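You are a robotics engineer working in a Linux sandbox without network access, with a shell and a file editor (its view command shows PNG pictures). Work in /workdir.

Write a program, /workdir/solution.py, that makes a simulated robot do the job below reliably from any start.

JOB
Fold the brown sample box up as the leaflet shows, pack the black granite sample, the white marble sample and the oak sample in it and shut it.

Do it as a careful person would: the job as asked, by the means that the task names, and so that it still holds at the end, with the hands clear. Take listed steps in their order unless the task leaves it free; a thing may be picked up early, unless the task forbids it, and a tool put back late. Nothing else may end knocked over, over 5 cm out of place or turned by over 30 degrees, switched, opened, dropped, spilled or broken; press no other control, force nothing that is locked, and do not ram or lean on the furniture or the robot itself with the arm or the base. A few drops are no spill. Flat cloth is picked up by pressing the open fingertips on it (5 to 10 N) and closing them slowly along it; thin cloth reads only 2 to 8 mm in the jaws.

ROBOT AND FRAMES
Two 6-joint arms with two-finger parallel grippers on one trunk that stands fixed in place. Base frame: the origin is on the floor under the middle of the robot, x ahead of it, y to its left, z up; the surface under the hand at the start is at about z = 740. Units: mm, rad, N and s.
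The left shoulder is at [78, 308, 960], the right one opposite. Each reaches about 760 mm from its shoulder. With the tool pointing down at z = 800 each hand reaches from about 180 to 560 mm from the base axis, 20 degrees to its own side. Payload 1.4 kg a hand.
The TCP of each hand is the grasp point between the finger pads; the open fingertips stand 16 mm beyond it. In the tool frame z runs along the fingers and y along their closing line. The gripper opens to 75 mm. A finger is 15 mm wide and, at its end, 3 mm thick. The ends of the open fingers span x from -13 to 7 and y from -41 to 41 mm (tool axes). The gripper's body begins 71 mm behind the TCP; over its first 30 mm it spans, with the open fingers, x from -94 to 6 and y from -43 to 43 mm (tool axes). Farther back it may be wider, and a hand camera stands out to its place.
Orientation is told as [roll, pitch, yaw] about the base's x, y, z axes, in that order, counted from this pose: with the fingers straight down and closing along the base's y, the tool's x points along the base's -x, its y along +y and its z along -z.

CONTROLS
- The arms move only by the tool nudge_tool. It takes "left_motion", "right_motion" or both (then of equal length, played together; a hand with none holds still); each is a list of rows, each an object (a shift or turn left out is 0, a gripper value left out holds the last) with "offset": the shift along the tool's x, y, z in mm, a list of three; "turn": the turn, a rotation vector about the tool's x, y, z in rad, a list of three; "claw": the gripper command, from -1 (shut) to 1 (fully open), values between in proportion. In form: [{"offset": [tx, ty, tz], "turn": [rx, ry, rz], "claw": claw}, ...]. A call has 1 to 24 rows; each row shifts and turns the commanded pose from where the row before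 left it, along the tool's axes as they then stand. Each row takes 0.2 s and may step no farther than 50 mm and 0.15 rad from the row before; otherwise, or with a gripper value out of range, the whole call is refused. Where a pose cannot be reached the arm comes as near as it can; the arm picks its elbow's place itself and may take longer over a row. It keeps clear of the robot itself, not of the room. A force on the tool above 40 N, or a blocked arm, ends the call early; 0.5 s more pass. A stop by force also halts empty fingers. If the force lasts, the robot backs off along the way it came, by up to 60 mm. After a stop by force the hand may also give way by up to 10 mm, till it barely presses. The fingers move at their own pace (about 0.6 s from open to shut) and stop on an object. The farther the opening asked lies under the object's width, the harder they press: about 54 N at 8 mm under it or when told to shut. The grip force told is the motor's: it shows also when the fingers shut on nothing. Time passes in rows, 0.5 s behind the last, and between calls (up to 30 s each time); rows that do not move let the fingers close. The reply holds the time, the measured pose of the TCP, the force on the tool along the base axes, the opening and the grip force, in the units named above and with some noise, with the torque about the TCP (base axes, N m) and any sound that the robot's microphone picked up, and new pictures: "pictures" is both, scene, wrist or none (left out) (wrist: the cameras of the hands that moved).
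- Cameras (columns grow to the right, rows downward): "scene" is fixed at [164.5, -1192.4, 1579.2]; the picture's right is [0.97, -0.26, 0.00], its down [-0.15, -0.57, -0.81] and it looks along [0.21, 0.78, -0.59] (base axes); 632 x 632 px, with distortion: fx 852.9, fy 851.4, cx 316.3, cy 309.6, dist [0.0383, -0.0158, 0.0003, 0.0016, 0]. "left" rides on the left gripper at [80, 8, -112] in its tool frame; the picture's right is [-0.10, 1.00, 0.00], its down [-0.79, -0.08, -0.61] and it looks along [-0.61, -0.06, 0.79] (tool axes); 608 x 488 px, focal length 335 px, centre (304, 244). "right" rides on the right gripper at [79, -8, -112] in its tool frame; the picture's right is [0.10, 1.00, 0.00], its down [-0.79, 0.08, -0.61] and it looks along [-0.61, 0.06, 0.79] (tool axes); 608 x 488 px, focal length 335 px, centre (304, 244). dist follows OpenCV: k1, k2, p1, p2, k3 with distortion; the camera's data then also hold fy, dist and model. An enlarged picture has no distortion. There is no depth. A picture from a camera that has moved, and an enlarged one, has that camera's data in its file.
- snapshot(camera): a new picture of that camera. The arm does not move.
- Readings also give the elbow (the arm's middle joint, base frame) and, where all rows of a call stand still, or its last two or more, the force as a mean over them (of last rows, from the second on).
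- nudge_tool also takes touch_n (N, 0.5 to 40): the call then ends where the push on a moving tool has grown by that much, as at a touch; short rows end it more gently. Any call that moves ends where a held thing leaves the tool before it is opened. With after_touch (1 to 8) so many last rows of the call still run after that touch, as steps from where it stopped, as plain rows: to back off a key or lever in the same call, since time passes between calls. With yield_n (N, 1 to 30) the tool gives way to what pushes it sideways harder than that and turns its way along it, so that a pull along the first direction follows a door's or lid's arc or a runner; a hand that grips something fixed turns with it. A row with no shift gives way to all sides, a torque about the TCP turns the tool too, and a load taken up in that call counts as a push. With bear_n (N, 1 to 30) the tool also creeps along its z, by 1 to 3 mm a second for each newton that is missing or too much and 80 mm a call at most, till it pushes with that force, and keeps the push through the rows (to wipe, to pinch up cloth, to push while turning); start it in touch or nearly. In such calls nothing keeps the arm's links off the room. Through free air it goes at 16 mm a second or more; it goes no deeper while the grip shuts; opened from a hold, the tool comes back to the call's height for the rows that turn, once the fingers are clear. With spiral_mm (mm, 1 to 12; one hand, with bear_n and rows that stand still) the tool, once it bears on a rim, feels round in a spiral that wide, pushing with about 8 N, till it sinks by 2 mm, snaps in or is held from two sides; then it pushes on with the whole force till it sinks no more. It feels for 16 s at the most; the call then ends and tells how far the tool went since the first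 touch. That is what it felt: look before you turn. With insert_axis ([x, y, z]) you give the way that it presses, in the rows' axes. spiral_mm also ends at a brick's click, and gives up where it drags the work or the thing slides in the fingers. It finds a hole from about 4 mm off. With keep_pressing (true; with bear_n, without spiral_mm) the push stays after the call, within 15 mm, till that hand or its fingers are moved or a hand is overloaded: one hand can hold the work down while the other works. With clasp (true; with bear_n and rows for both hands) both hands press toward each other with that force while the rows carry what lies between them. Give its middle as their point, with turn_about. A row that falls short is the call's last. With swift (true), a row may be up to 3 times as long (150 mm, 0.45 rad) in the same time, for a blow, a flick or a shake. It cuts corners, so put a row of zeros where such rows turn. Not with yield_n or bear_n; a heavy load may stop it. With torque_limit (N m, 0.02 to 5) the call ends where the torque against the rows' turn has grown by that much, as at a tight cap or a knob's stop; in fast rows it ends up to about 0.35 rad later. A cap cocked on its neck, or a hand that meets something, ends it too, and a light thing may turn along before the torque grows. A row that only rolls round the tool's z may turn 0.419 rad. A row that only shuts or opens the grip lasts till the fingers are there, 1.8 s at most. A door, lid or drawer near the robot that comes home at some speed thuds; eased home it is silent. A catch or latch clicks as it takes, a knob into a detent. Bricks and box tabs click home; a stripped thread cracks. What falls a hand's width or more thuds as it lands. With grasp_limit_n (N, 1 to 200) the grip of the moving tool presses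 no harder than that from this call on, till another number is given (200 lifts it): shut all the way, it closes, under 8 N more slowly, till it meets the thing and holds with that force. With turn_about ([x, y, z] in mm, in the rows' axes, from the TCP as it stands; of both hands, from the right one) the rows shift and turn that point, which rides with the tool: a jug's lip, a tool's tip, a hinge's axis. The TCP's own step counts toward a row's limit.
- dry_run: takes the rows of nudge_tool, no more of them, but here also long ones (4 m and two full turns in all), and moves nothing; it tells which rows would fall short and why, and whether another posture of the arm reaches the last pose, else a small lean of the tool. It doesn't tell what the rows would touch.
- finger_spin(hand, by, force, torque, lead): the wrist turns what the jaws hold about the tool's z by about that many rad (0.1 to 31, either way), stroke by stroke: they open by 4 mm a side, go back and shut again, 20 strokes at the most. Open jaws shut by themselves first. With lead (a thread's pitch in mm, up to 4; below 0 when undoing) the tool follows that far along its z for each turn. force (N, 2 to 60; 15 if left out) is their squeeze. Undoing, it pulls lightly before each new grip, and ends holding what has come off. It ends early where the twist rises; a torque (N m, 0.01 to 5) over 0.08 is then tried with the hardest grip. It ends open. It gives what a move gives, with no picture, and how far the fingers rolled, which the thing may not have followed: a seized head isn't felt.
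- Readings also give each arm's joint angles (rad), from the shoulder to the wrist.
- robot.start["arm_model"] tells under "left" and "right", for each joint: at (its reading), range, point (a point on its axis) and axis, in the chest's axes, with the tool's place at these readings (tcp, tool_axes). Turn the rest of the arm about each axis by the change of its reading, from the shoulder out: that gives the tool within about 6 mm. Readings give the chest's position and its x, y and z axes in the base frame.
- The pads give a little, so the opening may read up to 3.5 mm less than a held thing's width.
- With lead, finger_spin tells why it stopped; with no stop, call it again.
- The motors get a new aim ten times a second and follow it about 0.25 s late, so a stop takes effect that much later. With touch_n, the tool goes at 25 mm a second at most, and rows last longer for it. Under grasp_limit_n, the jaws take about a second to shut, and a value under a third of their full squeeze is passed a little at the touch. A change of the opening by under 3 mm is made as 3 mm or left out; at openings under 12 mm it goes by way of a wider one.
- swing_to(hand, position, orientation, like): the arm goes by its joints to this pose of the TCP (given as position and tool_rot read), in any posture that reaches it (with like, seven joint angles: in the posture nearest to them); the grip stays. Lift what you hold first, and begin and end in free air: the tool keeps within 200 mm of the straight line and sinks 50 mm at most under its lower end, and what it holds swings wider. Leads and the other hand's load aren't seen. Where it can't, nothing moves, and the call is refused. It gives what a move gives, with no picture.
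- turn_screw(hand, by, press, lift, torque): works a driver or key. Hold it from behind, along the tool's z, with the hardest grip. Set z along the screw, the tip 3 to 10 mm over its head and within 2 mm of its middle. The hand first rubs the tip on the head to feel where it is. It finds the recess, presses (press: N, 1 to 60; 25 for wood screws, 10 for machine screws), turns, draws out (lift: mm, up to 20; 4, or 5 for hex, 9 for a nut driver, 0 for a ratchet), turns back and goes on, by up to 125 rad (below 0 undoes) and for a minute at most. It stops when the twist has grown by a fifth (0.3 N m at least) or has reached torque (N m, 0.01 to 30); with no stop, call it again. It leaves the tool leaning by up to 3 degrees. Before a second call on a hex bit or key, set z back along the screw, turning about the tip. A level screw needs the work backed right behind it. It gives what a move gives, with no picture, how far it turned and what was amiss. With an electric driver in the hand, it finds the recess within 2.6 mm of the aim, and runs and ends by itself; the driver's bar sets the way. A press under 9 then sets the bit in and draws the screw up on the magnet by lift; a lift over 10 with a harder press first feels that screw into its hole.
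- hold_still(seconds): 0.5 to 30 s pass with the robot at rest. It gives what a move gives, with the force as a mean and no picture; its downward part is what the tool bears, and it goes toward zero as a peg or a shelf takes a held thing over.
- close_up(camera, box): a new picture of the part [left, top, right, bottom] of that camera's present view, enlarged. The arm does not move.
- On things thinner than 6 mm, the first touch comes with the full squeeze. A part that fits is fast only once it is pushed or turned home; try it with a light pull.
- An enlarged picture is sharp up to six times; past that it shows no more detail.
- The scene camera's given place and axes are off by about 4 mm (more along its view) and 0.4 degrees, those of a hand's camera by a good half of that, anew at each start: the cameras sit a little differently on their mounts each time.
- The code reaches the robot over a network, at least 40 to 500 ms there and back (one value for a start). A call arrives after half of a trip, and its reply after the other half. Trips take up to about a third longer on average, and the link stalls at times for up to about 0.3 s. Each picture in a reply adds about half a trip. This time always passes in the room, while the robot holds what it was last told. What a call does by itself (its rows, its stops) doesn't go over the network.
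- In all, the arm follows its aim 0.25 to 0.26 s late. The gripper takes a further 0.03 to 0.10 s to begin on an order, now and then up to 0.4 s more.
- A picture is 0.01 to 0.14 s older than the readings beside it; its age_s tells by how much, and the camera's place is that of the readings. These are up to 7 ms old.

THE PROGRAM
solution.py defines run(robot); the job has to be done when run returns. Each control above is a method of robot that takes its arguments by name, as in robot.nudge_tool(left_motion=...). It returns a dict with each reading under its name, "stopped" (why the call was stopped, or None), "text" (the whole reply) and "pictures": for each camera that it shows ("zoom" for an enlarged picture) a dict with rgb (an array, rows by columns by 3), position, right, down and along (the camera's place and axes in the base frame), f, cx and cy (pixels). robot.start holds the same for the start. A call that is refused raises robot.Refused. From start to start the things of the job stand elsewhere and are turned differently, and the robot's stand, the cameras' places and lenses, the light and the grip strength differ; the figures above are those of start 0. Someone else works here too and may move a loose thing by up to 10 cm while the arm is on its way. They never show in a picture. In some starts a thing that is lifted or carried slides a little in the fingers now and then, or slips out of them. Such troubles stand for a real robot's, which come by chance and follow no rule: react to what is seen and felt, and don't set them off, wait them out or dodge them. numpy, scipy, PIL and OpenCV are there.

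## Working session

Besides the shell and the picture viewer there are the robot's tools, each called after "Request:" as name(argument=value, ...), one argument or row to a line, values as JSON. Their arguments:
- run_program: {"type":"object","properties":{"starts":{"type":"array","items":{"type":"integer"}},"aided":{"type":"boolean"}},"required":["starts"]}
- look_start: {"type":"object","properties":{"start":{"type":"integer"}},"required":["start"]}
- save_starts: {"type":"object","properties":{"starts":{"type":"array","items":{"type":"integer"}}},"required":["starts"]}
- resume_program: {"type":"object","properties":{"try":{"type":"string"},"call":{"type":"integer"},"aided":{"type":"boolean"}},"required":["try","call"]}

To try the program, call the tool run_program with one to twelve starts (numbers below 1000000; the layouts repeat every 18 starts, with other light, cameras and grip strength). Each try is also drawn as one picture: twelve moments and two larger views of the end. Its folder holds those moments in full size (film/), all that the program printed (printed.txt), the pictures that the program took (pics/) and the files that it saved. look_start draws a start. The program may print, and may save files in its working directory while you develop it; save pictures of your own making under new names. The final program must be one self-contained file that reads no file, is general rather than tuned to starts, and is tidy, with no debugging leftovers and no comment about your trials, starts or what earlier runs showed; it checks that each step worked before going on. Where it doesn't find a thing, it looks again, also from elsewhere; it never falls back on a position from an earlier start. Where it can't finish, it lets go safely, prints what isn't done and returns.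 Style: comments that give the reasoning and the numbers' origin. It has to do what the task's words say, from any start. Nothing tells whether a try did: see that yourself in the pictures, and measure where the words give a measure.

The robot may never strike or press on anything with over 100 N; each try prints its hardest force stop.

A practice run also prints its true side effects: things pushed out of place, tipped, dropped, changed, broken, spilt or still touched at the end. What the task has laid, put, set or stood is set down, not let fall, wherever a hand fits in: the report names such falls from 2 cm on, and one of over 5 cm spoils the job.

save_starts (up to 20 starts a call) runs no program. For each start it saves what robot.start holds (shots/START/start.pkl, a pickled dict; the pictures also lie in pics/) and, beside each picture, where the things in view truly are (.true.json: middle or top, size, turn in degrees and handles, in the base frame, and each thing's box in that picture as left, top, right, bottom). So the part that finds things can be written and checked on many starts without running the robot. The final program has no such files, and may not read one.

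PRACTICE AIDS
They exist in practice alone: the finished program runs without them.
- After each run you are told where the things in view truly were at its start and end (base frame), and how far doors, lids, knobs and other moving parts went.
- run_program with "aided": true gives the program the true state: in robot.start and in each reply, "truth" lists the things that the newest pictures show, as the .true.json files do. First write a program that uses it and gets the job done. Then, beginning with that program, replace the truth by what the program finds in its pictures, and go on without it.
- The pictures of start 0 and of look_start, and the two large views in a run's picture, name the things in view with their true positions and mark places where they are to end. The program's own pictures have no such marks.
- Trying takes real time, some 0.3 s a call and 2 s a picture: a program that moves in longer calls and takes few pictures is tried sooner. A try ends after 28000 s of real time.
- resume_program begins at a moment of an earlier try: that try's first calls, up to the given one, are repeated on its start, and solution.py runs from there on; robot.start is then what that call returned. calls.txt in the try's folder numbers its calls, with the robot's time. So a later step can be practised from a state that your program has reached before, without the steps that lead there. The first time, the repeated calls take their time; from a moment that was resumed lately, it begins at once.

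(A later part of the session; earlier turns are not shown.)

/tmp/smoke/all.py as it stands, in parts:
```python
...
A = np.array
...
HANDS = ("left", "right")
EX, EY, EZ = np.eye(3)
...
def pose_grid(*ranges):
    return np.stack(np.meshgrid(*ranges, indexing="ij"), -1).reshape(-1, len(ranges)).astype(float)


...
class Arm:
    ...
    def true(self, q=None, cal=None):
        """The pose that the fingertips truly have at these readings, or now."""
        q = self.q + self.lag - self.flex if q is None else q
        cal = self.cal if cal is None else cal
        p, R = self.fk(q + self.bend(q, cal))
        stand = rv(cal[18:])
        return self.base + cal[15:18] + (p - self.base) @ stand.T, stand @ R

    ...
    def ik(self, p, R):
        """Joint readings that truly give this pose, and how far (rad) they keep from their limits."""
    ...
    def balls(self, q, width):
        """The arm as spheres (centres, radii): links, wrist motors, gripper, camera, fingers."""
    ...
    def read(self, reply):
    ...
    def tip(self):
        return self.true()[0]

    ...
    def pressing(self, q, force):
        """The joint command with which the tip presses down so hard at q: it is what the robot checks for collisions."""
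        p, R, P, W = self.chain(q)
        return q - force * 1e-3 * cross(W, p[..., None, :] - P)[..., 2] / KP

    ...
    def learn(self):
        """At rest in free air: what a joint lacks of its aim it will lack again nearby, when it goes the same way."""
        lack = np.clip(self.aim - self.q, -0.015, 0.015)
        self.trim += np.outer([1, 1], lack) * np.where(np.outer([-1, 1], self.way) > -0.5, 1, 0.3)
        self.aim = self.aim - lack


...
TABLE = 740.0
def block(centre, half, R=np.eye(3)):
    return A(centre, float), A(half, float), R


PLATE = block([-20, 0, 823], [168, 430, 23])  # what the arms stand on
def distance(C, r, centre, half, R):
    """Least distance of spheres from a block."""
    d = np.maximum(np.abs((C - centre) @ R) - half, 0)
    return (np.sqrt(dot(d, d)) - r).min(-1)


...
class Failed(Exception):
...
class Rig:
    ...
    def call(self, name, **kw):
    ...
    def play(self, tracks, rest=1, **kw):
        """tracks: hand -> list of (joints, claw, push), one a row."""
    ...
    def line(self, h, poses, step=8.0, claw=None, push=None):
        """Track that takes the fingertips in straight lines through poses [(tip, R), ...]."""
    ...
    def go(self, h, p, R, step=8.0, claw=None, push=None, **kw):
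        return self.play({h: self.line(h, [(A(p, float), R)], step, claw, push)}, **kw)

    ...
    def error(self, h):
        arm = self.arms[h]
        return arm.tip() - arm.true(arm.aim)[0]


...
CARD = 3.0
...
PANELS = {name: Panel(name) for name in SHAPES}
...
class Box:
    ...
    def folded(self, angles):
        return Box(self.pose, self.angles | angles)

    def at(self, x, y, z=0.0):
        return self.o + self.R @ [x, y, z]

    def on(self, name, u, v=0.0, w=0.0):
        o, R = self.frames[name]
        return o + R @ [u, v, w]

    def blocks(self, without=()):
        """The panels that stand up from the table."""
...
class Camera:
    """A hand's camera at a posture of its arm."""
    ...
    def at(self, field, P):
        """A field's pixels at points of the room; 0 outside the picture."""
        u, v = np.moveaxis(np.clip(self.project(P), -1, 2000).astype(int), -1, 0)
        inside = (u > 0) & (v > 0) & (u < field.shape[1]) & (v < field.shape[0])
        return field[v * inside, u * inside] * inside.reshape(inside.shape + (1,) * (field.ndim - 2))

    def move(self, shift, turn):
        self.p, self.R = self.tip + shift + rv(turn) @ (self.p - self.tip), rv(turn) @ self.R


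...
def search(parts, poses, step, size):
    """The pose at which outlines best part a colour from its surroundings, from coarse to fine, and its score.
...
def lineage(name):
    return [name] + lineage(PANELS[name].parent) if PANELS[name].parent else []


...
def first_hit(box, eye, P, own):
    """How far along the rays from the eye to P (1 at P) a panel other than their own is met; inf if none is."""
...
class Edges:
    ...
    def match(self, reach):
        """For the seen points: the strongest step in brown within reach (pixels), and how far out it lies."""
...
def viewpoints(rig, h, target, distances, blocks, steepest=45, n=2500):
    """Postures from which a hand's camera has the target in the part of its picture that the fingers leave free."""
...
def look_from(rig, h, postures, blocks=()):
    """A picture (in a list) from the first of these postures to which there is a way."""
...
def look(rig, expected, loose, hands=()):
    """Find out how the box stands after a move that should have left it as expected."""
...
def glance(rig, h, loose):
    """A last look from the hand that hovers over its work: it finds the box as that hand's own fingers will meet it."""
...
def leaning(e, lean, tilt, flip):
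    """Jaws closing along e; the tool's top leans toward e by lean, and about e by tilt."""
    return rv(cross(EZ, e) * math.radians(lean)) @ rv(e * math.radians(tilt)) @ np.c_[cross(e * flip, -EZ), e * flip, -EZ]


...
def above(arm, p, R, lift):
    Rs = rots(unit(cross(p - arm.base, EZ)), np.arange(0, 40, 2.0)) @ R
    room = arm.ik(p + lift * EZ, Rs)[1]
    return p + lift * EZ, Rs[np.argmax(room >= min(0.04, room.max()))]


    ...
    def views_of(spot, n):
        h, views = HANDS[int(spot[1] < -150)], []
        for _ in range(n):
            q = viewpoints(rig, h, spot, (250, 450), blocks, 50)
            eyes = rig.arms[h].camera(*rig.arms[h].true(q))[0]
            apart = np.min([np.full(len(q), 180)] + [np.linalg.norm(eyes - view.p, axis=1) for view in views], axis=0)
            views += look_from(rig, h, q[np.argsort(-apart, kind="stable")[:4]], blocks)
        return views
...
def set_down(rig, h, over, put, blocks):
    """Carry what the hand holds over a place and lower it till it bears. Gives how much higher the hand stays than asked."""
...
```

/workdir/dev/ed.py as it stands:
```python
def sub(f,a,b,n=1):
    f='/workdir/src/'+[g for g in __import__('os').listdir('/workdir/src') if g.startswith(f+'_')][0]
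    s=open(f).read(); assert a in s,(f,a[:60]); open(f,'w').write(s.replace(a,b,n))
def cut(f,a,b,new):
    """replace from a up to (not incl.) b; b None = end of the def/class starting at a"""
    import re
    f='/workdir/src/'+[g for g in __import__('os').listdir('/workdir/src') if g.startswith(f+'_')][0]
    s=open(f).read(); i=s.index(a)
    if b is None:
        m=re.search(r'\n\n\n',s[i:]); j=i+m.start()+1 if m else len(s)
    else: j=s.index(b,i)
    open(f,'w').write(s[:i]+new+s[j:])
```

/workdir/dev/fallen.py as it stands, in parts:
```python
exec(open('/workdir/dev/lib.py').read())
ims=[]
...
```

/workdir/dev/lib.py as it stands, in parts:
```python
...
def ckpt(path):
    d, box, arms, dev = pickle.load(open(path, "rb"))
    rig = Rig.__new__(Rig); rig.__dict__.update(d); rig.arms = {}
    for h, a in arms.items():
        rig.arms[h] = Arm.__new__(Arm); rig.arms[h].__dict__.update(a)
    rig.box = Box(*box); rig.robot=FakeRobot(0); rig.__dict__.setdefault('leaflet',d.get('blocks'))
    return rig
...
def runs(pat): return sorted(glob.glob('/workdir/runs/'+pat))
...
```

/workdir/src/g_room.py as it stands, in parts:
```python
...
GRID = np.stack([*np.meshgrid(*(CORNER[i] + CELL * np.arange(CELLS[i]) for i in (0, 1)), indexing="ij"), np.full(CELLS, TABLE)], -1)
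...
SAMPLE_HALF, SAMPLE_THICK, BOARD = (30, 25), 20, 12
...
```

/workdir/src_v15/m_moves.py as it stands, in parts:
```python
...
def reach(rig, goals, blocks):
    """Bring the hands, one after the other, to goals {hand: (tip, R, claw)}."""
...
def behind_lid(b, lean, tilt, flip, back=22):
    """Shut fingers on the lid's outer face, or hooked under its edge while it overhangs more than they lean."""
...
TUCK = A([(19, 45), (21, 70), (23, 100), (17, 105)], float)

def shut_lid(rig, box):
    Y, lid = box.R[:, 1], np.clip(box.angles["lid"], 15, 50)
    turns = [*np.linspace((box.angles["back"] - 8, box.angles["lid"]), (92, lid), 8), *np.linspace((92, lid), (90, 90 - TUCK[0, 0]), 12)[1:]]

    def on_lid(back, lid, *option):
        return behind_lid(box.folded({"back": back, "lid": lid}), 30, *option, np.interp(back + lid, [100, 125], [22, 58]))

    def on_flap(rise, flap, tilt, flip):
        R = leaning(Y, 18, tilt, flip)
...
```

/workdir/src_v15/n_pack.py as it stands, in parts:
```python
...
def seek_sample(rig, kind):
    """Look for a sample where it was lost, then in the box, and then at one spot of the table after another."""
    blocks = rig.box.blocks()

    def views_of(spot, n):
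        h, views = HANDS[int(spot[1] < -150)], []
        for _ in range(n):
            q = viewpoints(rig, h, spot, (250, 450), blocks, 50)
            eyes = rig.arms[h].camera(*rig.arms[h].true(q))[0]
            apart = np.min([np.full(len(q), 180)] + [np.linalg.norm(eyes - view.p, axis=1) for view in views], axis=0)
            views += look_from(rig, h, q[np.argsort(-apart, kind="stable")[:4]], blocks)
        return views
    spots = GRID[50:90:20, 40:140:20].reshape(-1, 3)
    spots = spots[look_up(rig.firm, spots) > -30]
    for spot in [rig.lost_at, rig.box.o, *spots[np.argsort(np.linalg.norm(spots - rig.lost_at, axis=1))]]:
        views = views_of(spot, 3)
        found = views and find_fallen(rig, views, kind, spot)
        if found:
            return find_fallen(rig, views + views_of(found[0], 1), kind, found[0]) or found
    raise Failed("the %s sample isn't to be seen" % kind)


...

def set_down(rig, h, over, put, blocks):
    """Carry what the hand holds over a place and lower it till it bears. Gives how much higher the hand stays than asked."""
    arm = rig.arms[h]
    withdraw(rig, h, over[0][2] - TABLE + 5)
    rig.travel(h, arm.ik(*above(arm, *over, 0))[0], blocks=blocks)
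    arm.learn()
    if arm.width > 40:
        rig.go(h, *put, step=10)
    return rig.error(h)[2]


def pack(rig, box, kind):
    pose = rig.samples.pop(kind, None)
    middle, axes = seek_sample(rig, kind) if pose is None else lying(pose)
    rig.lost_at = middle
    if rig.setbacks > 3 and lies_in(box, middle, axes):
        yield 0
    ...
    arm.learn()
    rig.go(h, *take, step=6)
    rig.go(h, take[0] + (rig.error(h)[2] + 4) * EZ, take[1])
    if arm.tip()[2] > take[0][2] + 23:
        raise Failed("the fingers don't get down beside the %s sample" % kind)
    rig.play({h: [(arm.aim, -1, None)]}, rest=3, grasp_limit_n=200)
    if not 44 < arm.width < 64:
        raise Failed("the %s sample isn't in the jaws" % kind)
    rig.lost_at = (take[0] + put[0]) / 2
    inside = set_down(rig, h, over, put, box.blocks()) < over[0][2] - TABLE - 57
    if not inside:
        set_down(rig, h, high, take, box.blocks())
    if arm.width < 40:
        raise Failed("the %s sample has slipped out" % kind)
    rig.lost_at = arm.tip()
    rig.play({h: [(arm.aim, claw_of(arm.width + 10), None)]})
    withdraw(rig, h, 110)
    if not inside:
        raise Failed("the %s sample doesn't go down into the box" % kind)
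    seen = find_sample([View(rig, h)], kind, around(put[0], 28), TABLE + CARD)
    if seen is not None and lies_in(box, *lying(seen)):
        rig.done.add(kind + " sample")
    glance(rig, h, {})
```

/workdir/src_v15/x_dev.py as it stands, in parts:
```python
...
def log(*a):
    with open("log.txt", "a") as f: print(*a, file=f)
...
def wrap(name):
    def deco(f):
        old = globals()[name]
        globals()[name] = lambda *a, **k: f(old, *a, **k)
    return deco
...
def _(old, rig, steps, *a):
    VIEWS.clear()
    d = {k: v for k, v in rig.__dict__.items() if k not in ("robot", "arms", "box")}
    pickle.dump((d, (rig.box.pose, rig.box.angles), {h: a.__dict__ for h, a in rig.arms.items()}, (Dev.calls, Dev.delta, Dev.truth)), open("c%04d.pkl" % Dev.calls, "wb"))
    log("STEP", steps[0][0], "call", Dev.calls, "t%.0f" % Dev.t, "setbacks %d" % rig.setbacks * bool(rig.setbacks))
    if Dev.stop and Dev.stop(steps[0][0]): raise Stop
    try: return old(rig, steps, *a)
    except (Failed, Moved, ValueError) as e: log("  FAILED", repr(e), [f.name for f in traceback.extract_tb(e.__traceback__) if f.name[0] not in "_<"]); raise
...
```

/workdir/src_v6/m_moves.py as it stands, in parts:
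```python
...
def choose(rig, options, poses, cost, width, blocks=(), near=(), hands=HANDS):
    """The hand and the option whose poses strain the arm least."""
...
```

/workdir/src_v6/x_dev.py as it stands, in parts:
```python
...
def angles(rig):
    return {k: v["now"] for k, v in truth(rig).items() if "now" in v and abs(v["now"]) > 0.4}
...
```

```bash
cd /workdir && cat dev/sum.py | head -30; python3 dev/sum.py '079*' | cut -c1-400
```

```text
import sys,re,glob,itertools
sys.path.insert(0,'/workdir/dev'); from lg import blocks
for f in sorted(glob.glob('/workdir/runs/%s/log.txt'%sys.argv[1])):
    out=[]
    for b in blocks(f):
        m=re.match(r'STEP (.*) call (\d+)',b[0]); t='\n'.join(b)
        if not m: out.append(('survey','s'*(t.count(' cal ')//2))); continue
        ab=''.join(w[0] for w in m[1].split()) if ' ' in m[1] else m[1]
        s=re.search(r'site \[(.*?)\] \[(.*?)\]',t); moved=s and s[1].split()!=s[2].split()
        out.append((ab,('c' if moved else '.')+('M' if 'Moved' in t else 'F'+m[2] if 'FAILED' in t else '')))
    print(f.split('start')[1].split('/')[0],' '.join(k+''.join(x[1] for x in g) for k,g in itertools.groupby(out,lambda o:o[0])))
100 surveys fs..... ns.F144... fbec. nbe. ffe. nfe. uns. top. ufs. fwc.... nw... flap. inspection. bwc. bs.F575. ws. os. lid.
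101 surveys fs... ns... fbec. nbe. ffe. nfe. uns. top. ufs. fwcc.F333 unscc fw.F392 uns. fw..... nwc.... flap.. inspection. bwc. bs.M. ws.F722.
102 surveys fs.... ns.... fbec. nbe. ffe. nfe. uns. top. ufs. fwc..c.. nw... flap. inspection. bw. bs. ws.F560.
103 surveys fs... ns..F131... fbec. nbe. ffe. nfe. uns. top. ufs. fwc.F344.... nwc... flap.. inspection. bw. bs.F577. ws. os. lid.
104 surveys fsc.... nsc... fbec. nbe. ffe. nfe. uns. top. ufs. fwcc.c.... nwc.... flap. inspection. bwc. bs. ws. os. lid.
107 surveys fsc.c.... nsc... fbec.. nbe. ffe. nfe. uns. top.c.. ufsc. fw..... nwc... flap.. inspection. bwc. bs. ws. os.F695. lid.
90 surveys fs.... ns..c. fbec. nbe. ffe. nfe. uns. top. ufs. fwc.F324c..c... nw... flap. inspection. bwc. bs. ws.F624.
92 surveys fs... nsc.... fbe. nbe. ffe. nfe. uns. top. ufs. fwc.F314.... nw.c.. flap. inspection. bw. bs. ws.F544.
93 surveys fs.c.... nsc.cc.F207... fbe.. nbec. ffe. nfe. uns. top. ufs. fwc....c...... nwc.c.c. flap.. inspection. fw. inspection. bwc. bs. ws.F838.
94 surveys fsc.... ns.... fbec. nbe.c. ffe. nfe. uns. top.c. ufs.F414 fw....... nwc...c. flap.. inspection. bwc. bs.F734. ws.F781.
95 surveys fs... nsc.c.. fbe. nbe. ffe. nfec. uns. top. ufs. fwc.F332.... nwc... flap.. inspection. bwc. bs. ws.F614.
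97 surveys fs... nsc.... fbec. nbec. ffe. nfec. uns. top. ufs. fwc.... nw..c. flap. inspection. bwc. bs. ws. os.F626. lid.
```

```bash
cd /workdir && grep -B3 "cut short" runs/079*/log.txt | cut -c14-260
```

```text
t100/log.txt-     149 t288  r(-109,1,7.8) e(-0,1,-1) w75.1 g0 F3 
t100/log.txt-     150 t290  r(-109,0,1.0) e(-1,0,3) w75.1 g0 F6 
t100/log.txt-     151 t291  r(-111,2,-0.3) e(-1,1,-0) w75.1 g0 F22  ! right hand out of reach, approached as far as the arm can: row 3 (row 3: the arm would meet the robot's body; 
t100/log.txt:  FAILED Failed('the move was cut short') ['do_step', 'stroke', 'play']

t103/log.txt-     136 t262  r(-109,-2,1.7) e(-0,-2,4) w72.5 g0 F10 
t103/log.txt-     137 t269  r(-111,-1,0.4) e(-3,0,-0) w62.2 g14 F24  box(-3,1,0)^0
t103/log.txt-     138 t270  r(-112,-1,0.5) e(-3,0,-9) w62.2 g14 F21  box(-3,1,0)^0 ! right hand out of reach, approached as far as the arm can: row 1 (row 1: the arm would meet the robot's body; 
t103/log.txt:  FAILED Failed('the move was cut short') ['do_step', 'stroke', 'play']

t93/log.txt-     211 t410  r(-104,13,8.9) e(2,-2,0) w74.9 g0 F2 
t93/log.txt-     212 t412  r(-107,14,0.8) e(-1,-1,3) w74.9 g0 F5 
t93/log.txt-     213 t414  r(-108,15,1.5) e(-4,1,2) w55.4 g1 F2  ! right hand out of reach, approached as far as the arm can: row 1 (row 1: the arm would meet the robot's body; 
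t93/log.txt:  FAILED Failed('the move was cut short') ['do_step', 'stroke', 'play']

t94/log.txt-     419 t903  r(95,-30,16.9) e(-2,-0,-4) w2.7 g12 F2 fs90
t94/log.txt-     420 t907  r(86,-31,17.3) e(-4,-2,-4) w2.7 g13 F-1 fs92 box(-7,-1,1)^0
t94/log.txt-     421 t909  r(86,-31,17.1) e(-4,-2,-4) w39.7 g0 F0 fs82 box(-7,-1,1)^0 ! right hand out of reach, approached as far as the arm can: row 1 (row 1: the arm can't take that pose from thi
t94/log.txt:  FAILED Failed('the move was cut short') ['do_step', 'carry', 'play']

t95/log.txt-     347 t652  l(-52,65,47.2) e(8,-1,5) w45.4 g1 F8 front84 top74 inner28 ffe89 nfe89
t95/log.txt-     348 t655  l(-53,65,47.7) e(7,-1,7) w45.4 g2 F9 
t95/log.txt-     349 t658  l(-54,66,45.4) e(6,0,4) w45.4 g0 F19  ! left hand out of reach, approached as far as the arm can: row 10 (row 10: the arm would meet the robot's body;
t95/log.txt:  FAILED Failed('the move was cut short') ['do_step', 'roll_front', 'press_past_ears', 'play']
```

```bash
cd /workdir && for x in "100 144" "103 131" "93 207" "95 332" "94 414"; do set -- $x; grep -A3 "STEP.*call $2 " runs/079_start$1/log.txt | cut -c1-200; done; grep -h "^151 \|^ *151" runs/079_start100/calls.txt | cut -c1-600
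```

```text
STEP near side call 144 t276 
    choose right 0 [  0.   0.   1. -44.]
     146 t281  r(-58,20,120.2) e(51,21,46) w75.1 g0 F0 
     147 t285  r(-108,1,73.4) e(1,1,-0) w75.1 g0 F-2 
STEP near side call 131 t254 setbacks 1
    choose right 3 [  0.   0.  -1. -44.]
     133 t257  r(-111,1,72.3) e(-2,1,-1) w72.7 g0 F2 
    glance r [-1.7 -0.8  0. ] 0.96
STEP near side call 207 t404 
    choose right 10 [-15.   0.   1. -44.]
     209 t408  r(-107,15,76.3) e(-1,-0,3) w74.9 g0 F-0  box(-5,1,-0)^0
    glance r [-4.   3.   0.4] 0.99
STEP front wall call 332 t617 
    stance left 53
     334 t620  r(0,-66,73.5) e(0,-0,-3) w39.8 g0 F-1  box(-5,-2,1)^0
     336 t623  l(-22,189,67.3) e(-2,1,-3) w0.0 g46 F3  box(-5,-2,1)^0
STEP upright far side call 414 t890 
    choose right 5 ('far side', 0, -30, 0, 1)
     416 t896  r(97,-30,75.8) e(0,-0,0) w39.9 g0 F0 
    glance r [ 1.  -0.4 -0.4] 0.93
151 291.0 s nudge_tool
```

```bash
cd /workdir && cat > dev/t.py <<'E'
exec(open('/workdir/dev/lib.py').read())
sys.path.insert(0,'/workdir/dev'); from lg import blocks
rows=[]
for f in runs('079*/log.txt'):
    for b in blocks(f):
        m=re.match(r'STEP (near side|near wing|far side|far wing) call (\d+)',b[0]); t='\n'.join(b)
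        if not m or 'site' in t: continue
        c=re.search(r'choose (\w+) (\d+) \[(.*?)\]',t); h=c[1]; v,tilt,flip,end=map(float,c[3].split())
        rig=ckpt(f.replace('log.txt','c%04d.pkl'%int(m[2]))); box=rig.box; name=m[1]; arm=rig.arms[h]
        o,Rp=box.folded(dict.fromkeys(lineage(name),0)).frames[name]; e=Rp[:,0]
        R=leaning(e,2,tilt,flip); p=o+v*Rp[:,1]-20*e+flip*R[:,1]*36
        q=arm.ik(p,R)[0]; qp=arm.pressing(q,20)
        C,r=arm.balls(qp,75)
        d=np.maximum(np.abs(C[6:]-PLATE[0])-PLATE[1],0); g=np.linalg.norm(d,axis=1)-r[6:]-25
        s=distance(C[13:], r[13:], *block(arm.base - 15 * EZ, 20 * EZ)) - 70
        rows.append((round(g.min()),g.argmin()+6,round(s),f[23:26],m[2],name,h,flip,p.round(),'CUT'*('cut short' in t)))
for r in sorted(rows,key=lambda r:r[0])[:22]+[r for r in rows if r[-1]]: print(*r)
E
python3 dev/t.py
```

```text
-18 38 72 101 613 near wing right 1.0 [ 264. -310.  740.] 
-14 38 76 101 599 near wing right 1.0 [ 269. -310.  740.] 
-9 38 109 103 186 near side right 1.0 [ 262. -217.  740.] 
-3 38 101 94/ 646 near wing right 1.0 [ 270. -248.  740.] 
0 38 98 92/ 468 near wing right 1.0 [ 266. -252.  740.] 
1 38 97 93/ 704 near wing right 1.0 [ 272. -262.  740.] 
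2 38 99 93/ 673 near wing right 1.0 [ 271. -256.  740.] 
2 38 90 95/ 482 near wing right 1.0 [ 272. -292.  740.] 
2 38 89 95/ 496 near wing right 1.0 [ 272. -293.  740.] 
4 35 120 92/ 167 near side right 1.0 [244. -92. 740.] 
6 35 115 95/ 155 near side right 1.0 [ 243. -140.  740.] 
7 31 104 97/ 168 near side right 1.0 [ 272. -140.  740.] 
7 42 80 97/ 481 near wing right -1.0 [ 225. -448.  740.] 
8 42 79 100 466 near wing right -1.0 [ 247. -399.  740.] 
8 35 124 92/ 153 near side right 1.0 [ 243. -105.  740.] 
8 31 68 97/ 510 near wing right -1.0 [ 246. -330.  740.] 
9 36 131 100 203 near side right 1.0 [ 264. -150.  740.] 
9 35 131 92/ 140 near side right 1.0 [242. -91. 740.] 
9 35 136 93/ 207 near side right 1.0 [245. -73. 740.] CUT
9 35 120 93/ 261 near side right 1.0 [253. -85. 740.] 
9 31 105 97/ 141 near side right 1.0 [ 274. -140.  740.] 
9 31 105 97/ 154 near side right 1.0 [ 274. -141.  740.] 
11 37 134 100 144 near side right 1.0 [ 261. -152.  740.] CUT
12 42 95 103 131 near side right -1.0 [ 257. -218.  740.] CUT
9 35 136 93/ 207 near side right 1.0 [245. -73. 740.] CUT
```

```bash
cd /workdir && python3 - <<'E'
exec(open('dev/ed.py').read())
cut('n','    def views_of(spot, n):','    spots = GRID','''    def views_of(spot, n):
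        h, views = HANDS[int(spot[1] < -150)], []
        points = np.maximum(spot + pose_grid((-25, 0, 25), (-25, 0, 25), [10]), (TABLE + SAMPLE_THICK) * EZ - 1e9 * (EX + EY))

        def worth(q):
            camera = Camera(rig, h, q)
            in_sight = camera.at(camera.open, points) * (first_hit(rig.box, camera.p, points, 0) > 1)
            return 200 * in_sight.mean() + min([180] + [np.linalg.norm(camera.p - view.p) for view in views])
        for _ in range(n):
            views += look_from(rig, h, sorted(viewpoints(rig, h, spot, (250, 450), blocks, 50)[:60], key=worth, reverse=True)[:4], blocks)
        return views
''')
sub('n','''        points = np.maximum(spot + pose_grid((-25, 0, 25), (-25, 0, 25), [10]), (TABLE + SAMPLE_THICK) * EZ - 1e9 * (EX + EY))
''','''        points = spot + pose_grid((-25, 0, 25), (-25, 0, 25), [15])
''')
sub('n','views_of(found[0], 1)','views_of(found[0], 2)')
cut('n','def set_down',None,'''def set_down(rig, h, over, put, blocks):
    """Carry what the hand holds over a place and lower it till it bears. Gives how much higher the hand stays than asked."""
    arm = rig.arms[h]

    def holding(move, *arguments, **more):
        before = arm.tip()
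        move(*arguments, **more)
        rig.lost_at = A([*(before + arm.tip())[:2] / 2, TABLE])
        if arm.width < 40:
            raise Failed("it has slipped out of the jaws")
    holding(withdraw, rig, h, over[0][2] - TABLE + 5)
    holding(rig.travel, h, arm.ik(*above(arm, *over, 0))[0], blocks=blocks)
    arm.learn()
    holding(rig.go, h, *put, step=10)
    return rig.error(h)[2]
''')
sub('n','''    rig.lost_at = (take[0] + put[0]) / 2
''','')
sub('n','''    if arm.width < 40:
        raise Failed("the %s sample has slipped out" % kind)
    rig.lost_at = arm.tip()
''','')
E
grep -n "lost_at" src/*.py
```

```text
src/c_rig.py:47:        self.setbacks, self.lost_at = 0, None
src/n_pack.py:24:    for spot in [rig.lost_at, rig.box.o, *spots[np.argsort(np.linalg.norm(spots - rig.lost_at, axis=1))]]:
src/n_pack.py:50:        rig.lost_at = A([*(before + arm.tip())[:2] / 2, TABLE])
src/n_pack.py:63:    rig.lost_at = middle
src/w_flow.py:34:    rig.lost_at = rig.box.o
src/w_flow.py:36:        places = around(rig.lost_at, 280) if rig.samples else GRID[(rig.clear < 20) & (rig.firm > -50)][::2, :2]
src/w_flow.py:39:            rig.samples[kind], rig.lost_at = pose, A([*pose[:2], TABLE])
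```

```bash
cd /workdir && cat >> dev/ed.py <<'E'
import textwrap, os, re
W=130
def _f(f): return '/workdir/src/'+[g for g in os.listdir('/workdir/src') if g.startswith(f+'_')][0]
def note(f,anchor,text,nth=0):
    """comment before the nth line that holds anchor"""
    L=open(_f(f)).read().split('\n'); I=[i for i,l in enumerate(L) if anchor in l]; assert len(I)>nth,(f,anchor)
    i=I[nth]; ind=re.match(' *',L[i])[0]
    L[i:i]=[x for p in text.split('\n') for x in textwrap.wrap(p,W,initial_indent=ind+'# ',subsequent_indent=ind+'# ',break_on_hyphens=False)]
    open(_f(f),'w').write('\n'.join(L))
def doc(f,anchor,text):
    """set the docstring of a def/class"""
    L=open(_f(f)).read().split('\n'); I=[i for i,l in enumerate(L) if l.strip().startswith(anchor)]; assert I,(f,anchor)
    i=I[0]; ind=re.match(' *',L[i])[0]+'    '; j=i+1
    if L[j].strip().startswith('"""'):
        while not (L[j].rstrip().endswith('"""') and (j>i+1 or len(L[j].strip())>3)): j+=1
        j+=1
    elif L[j].strip()=='pass': j+=1
    P=text.split('\n')
    if len(P)==1 and len(ind+text)+6<=W+4: new=[ind+'"""'+text+'"""']
    else:
        new=textwrap.wrap('"""'+P[0],W,initial_indent=ind,subsequent_indent=ind,break_on_hyphens=False)
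        for p in P[1:]: new+=['']+textwrap.wrap(p,W,initial_indent=ind,subsequent_indent=ind,break_on_hyphens=False)
        new+=[ind+'"""']
    L[i+1:j]=new; open(_f(f),'w').write('\n'.join(L))
E
python3 - <<'E'
exec(open('dev/ed.py').read())
cut('m','def shut_lid',None,'''def on_lid(box, back, lid, tilt, flip):
    """The right hand behind the lid. Once that tips forward the fingers move off its edge, to leave the left hand room at the flap."""
    return behind_lid(box.folded({"back": back, "lid": lid}), 30, tilt, flip, np.interp(back + lid, [100, 125], [22, 58]))


def on_flap(box, rise, flap, tilt, flip):
    """The open left hand with the back of one finger on the flap's edge: so the gripper stands 42 mm farther from the other one."""
    R = leaning(box.R[:, 1], 18, tilt, flip)
    edge = box.folded({"back": 90, "lid": 90 - rise, "flap": flap}).on("flap", PANELS["flap"].length, 0, -CARD / 2)
    return edge + 14 * R[:, 2] + 42 * flip * R[:, 1], R


def tuck_in(rig, box, hold, tuck):
    """With the lid held ajar by the right hand, the left one folds the flap in behind the front wall; then the lid is pressed down."""
    arm, mate, Y = rig.arms["right"], rig.arms["left"], box.R[:, 1]
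    arm.learn()
    p, R = on_flap(box, *TUCK[0], *tuck)
    rig.go("left", p + 10 * Y, R)
    mate.learn()

    def lid_row(lid, forward, down):
        # The forward push keeps the back wall upright against its spring.
        return arm.ik(*on_lid(box, 90, lid, *hold))[0], -1, forward * Y - down * EZ

    def together(first, last, n):
        way = np.linspace(first, last, n + 1)[1:]
        rig.play({"left": [(mate.ik(*on_flap(box, *k, *tuck))[0], 1, -push * Y) for k in way],
                  "right": [lid_row(90 - rise, 1.5, 1) for rise, flap in way]})
    push = 2.0
    together(TUCK[0], TUCK[1], 5)
    together(TUCK[1], TUCK[2], 6)
    # The flap's spring holds the soft arm back (0.2 N a mm): add push till the finger is where the edge clears the wall.
    for _ in range(4):
        lack = rig.error("left") @ Y
        if lack < 2:
            break
        push += min(0.15 * lack, 1.5)
        together(TUCK[2], TUCK[2], 2)
    together(TUCK[2], TUCK[3], 5)
    # With the lid at 80 degrees the flap is 10 mm deep behind the wall and stays there without the left hand.
    for press in (3, 6, 9, 12):
        rig.play({"right": [lid_row(76 + press / 3, 2, press)]}, rest=2)
        if arm.tip()[2] < on_lid(box, 90, 80, *hold)[0][2]:
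            break
    p, R = mate.true()
    rig.play({"left": rig.line("left", [(p - 40 * R[:, 2] + 4 * Y, R)], step=6) + [(mate.ik(p - 45 * R[:, 2] + 30 * Y, R)[0], 1, None)],
              "right": [lid_row(lid, 2, 2) for lid in np.linspace(82, 91, 8)]})
    for press in (3, 4, 5.5, 7, 9):
        if rig.error("right")[2] > 0:
            rig.play({"right": [lid_row(91, 2, press)]}, rest=2)
    # A crease that is held for a while springs back less.
    rig.call("hold_still", seconds=12)


def shut_lid(rig, box):
    """Push the lid over from behind, so that its wings go down inside the side walls, tuck the flap in, and see that it stays."""
    Y, lid = box.R[:, 1], np.clip(box.angles["lid"], 15, 50)
    turns = [*np.linspace((box.angles["back"] - 8, box.angles["lid"]), (92, lid), 8),
             *np.linspace((92, lid), (90, 90 - TUCK[0, 0]), 12)[1:]]
    options = [(tilt, flip) for tilt in (-20, -10, 0, 10, 20) for flip in (1, -1)]
    cost, _, hold, _ = choose(rig, options, lambda *o: [on_lid(box, *turn, *o) for turn in [*turns[::6], (90, 90)]],
                              lambda tilt, flip: 0.3 * abs(tilt), 0, hands=["right"])
    more, _, tuck, _ = choose(rig, options, lambda *o: [on_flap(box, *k, *o) for k in TUCK],
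                              lambda tilt, flip: 0.5 * abs(tilt), 75, hands=["left"])
    yield cost + more
    arm = rig.arms["right"]
    (p, R), (pf, Rf) = on_lid(box, *turns[0], *hold), on_flap(box, *TUCK[0], *tuck)
    reach(rig, {"left": (pf + 25 * Y + 15 * EZ, Rf, 1), "right": (p - 40 * Y + 20 * EZ, R, -1)}, box.blocks())
    box = glance(rig, "left", {"back": (30, 93), "lid": (0, 105), "flap": (24, 105)})
    rig.play({"right": rig.line("right", [(p, R)], step=15) + [(arm.ik(*on_lid(box, *turn, *hold))[0], -1, None) for turn in turns]})
    # If the hand stays high, something is under the lid: it isn't forced, but let up again.
    if rig.error("right")[2] < 12:
        tuck_in(rig, box, hold, tuck)
    # Back along the lid's arc, so that a lid that doesn't hold rises gently behind the fingers.
    p, R = arm.true(arm.aim)
    rig.play({"right": rig.line("right", [(p + 30 * EZ, R)], step=5)
              + [(arm.ik(*on_lid(box, 90, lid, *hold))[0], -1, None) for lid in range(65, -1, -13)]})
    rig.go("right", *on_lid(box, 50, 20, *hold), step=25)
    box = look(rig, box.folded({"back": 88, "lid": 90, "flap": 90}), rig.loose, ["left"])
    if box.angles["back"] < 77 or box.angles["back"] + box.angles["lid"] < 172:
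        raise Failed("the lid doesn't stay shut")
    rig.done.add("lid")
''')
E
sed -n '/^def shut_lid/,$p' src/m_moves.py | tail -32 | head -5; tail -5 src/m_moves.py
```

```text
def shut_lid(rig, box):
    """Push the lid over from behind, so that its wings go down inside the side walls, tuck the flap in, and see that it stays."""
    Y, lid = box.R[:, 1], np.clip(box.angles["lid"], 15, 50)
    turns = [*np.linspace((box.angles["back"] - 8, box.angles["lid"]), (92, lid), 8),
             *np.linspace((92, lid), (90, 90 - TUCK[0, 0]), 12)[1:]]
    rig.go("right", *on_lid(box, 50, 20, *hold), step=25)
    box = look(rig, box.folded({"back": 88, "lid": 90, "flap": 90}), rig.loose, ["left"])
    if box.angles["back"] < 77 or box.angles["back"] + box.angles["lid"] < 172:
        raise Failed("the lid doesn't stay shut")
    rig.done.add("lid")
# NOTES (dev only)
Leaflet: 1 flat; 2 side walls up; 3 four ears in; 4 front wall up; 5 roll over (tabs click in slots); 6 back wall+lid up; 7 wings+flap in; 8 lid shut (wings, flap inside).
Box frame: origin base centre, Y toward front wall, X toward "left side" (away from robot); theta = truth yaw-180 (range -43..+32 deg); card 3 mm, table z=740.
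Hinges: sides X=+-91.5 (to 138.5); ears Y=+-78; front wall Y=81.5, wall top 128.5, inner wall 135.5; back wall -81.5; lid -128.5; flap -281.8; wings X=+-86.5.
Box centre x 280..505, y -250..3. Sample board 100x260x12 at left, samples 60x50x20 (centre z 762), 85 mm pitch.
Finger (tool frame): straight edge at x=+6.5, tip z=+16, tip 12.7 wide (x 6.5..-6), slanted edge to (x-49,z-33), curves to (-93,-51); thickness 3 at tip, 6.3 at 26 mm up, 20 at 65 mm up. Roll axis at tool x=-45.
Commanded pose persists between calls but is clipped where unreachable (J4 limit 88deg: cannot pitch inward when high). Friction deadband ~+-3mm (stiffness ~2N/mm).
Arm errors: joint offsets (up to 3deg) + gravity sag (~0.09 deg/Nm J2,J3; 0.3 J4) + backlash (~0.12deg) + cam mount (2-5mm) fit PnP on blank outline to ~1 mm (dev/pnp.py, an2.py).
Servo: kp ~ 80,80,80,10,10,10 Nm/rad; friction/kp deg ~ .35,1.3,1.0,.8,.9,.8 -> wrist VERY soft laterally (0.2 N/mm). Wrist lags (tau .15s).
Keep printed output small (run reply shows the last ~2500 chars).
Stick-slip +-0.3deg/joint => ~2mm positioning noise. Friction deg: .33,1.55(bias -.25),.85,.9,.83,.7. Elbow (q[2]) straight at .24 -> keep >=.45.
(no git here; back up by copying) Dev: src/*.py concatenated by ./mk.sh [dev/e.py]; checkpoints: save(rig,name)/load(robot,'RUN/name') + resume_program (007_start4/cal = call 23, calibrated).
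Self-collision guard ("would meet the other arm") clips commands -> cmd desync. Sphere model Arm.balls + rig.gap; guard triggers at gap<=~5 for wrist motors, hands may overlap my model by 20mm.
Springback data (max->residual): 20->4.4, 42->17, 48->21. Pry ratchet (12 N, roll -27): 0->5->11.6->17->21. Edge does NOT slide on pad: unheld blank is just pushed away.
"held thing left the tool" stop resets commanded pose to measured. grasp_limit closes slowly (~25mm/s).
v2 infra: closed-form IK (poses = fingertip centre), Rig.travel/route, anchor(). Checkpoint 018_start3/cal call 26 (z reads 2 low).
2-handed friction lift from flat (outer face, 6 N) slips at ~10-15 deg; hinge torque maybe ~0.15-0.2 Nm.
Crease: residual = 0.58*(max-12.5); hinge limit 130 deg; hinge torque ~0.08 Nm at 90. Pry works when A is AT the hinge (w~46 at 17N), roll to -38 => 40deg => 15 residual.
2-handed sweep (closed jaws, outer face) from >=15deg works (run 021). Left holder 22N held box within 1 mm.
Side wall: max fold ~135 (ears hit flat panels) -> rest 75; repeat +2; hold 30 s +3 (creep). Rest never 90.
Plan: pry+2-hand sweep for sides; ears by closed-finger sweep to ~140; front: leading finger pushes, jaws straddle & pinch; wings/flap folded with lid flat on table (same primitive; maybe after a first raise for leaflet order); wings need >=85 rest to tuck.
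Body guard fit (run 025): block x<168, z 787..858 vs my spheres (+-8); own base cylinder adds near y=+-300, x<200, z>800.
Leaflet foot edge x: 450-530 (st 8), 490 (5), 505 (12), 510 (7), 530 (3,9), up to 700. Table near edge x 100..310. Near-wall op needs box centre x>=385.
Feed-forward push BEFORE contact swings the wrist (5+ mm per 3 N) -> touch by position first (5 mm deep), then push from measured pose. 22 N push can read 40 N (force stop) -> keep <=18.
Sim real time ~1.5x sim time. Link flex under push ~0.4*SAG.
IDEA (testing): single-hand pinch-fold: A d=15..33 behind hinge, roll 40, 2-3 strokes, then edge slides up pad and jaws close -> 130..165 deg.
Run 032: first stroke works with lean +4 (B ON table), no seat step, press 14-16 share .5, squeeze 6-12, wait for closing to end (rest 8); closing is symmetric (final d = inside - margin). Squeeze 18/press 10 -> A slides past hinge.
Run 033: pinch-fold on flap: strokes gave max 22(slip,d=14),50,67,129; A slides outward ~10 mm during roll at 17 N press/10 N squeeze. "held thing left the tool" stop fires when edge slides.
Run 034: SINGLE-HAND stroke() WORKS: flap 2 strokes -> 141 (rest 78); side 3 strokes -> 135 (rest 72). Edge slides on pad when rel angle >~34 (mu~0.6). First stroke needs tilt<=10..15 (far edge x<=500). ckpt 034_start16/farside call 101.
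Run 035: flap reaches >=160 (d=36 too big: B slips past edge -> use d<=30). Ear sweep works (138-153 -> rest 75-84) but lowers side rest by ~8 and can jam if side is pushed past 90 (push far out/low). A stop seems to reset BOTH hands' commands.
```

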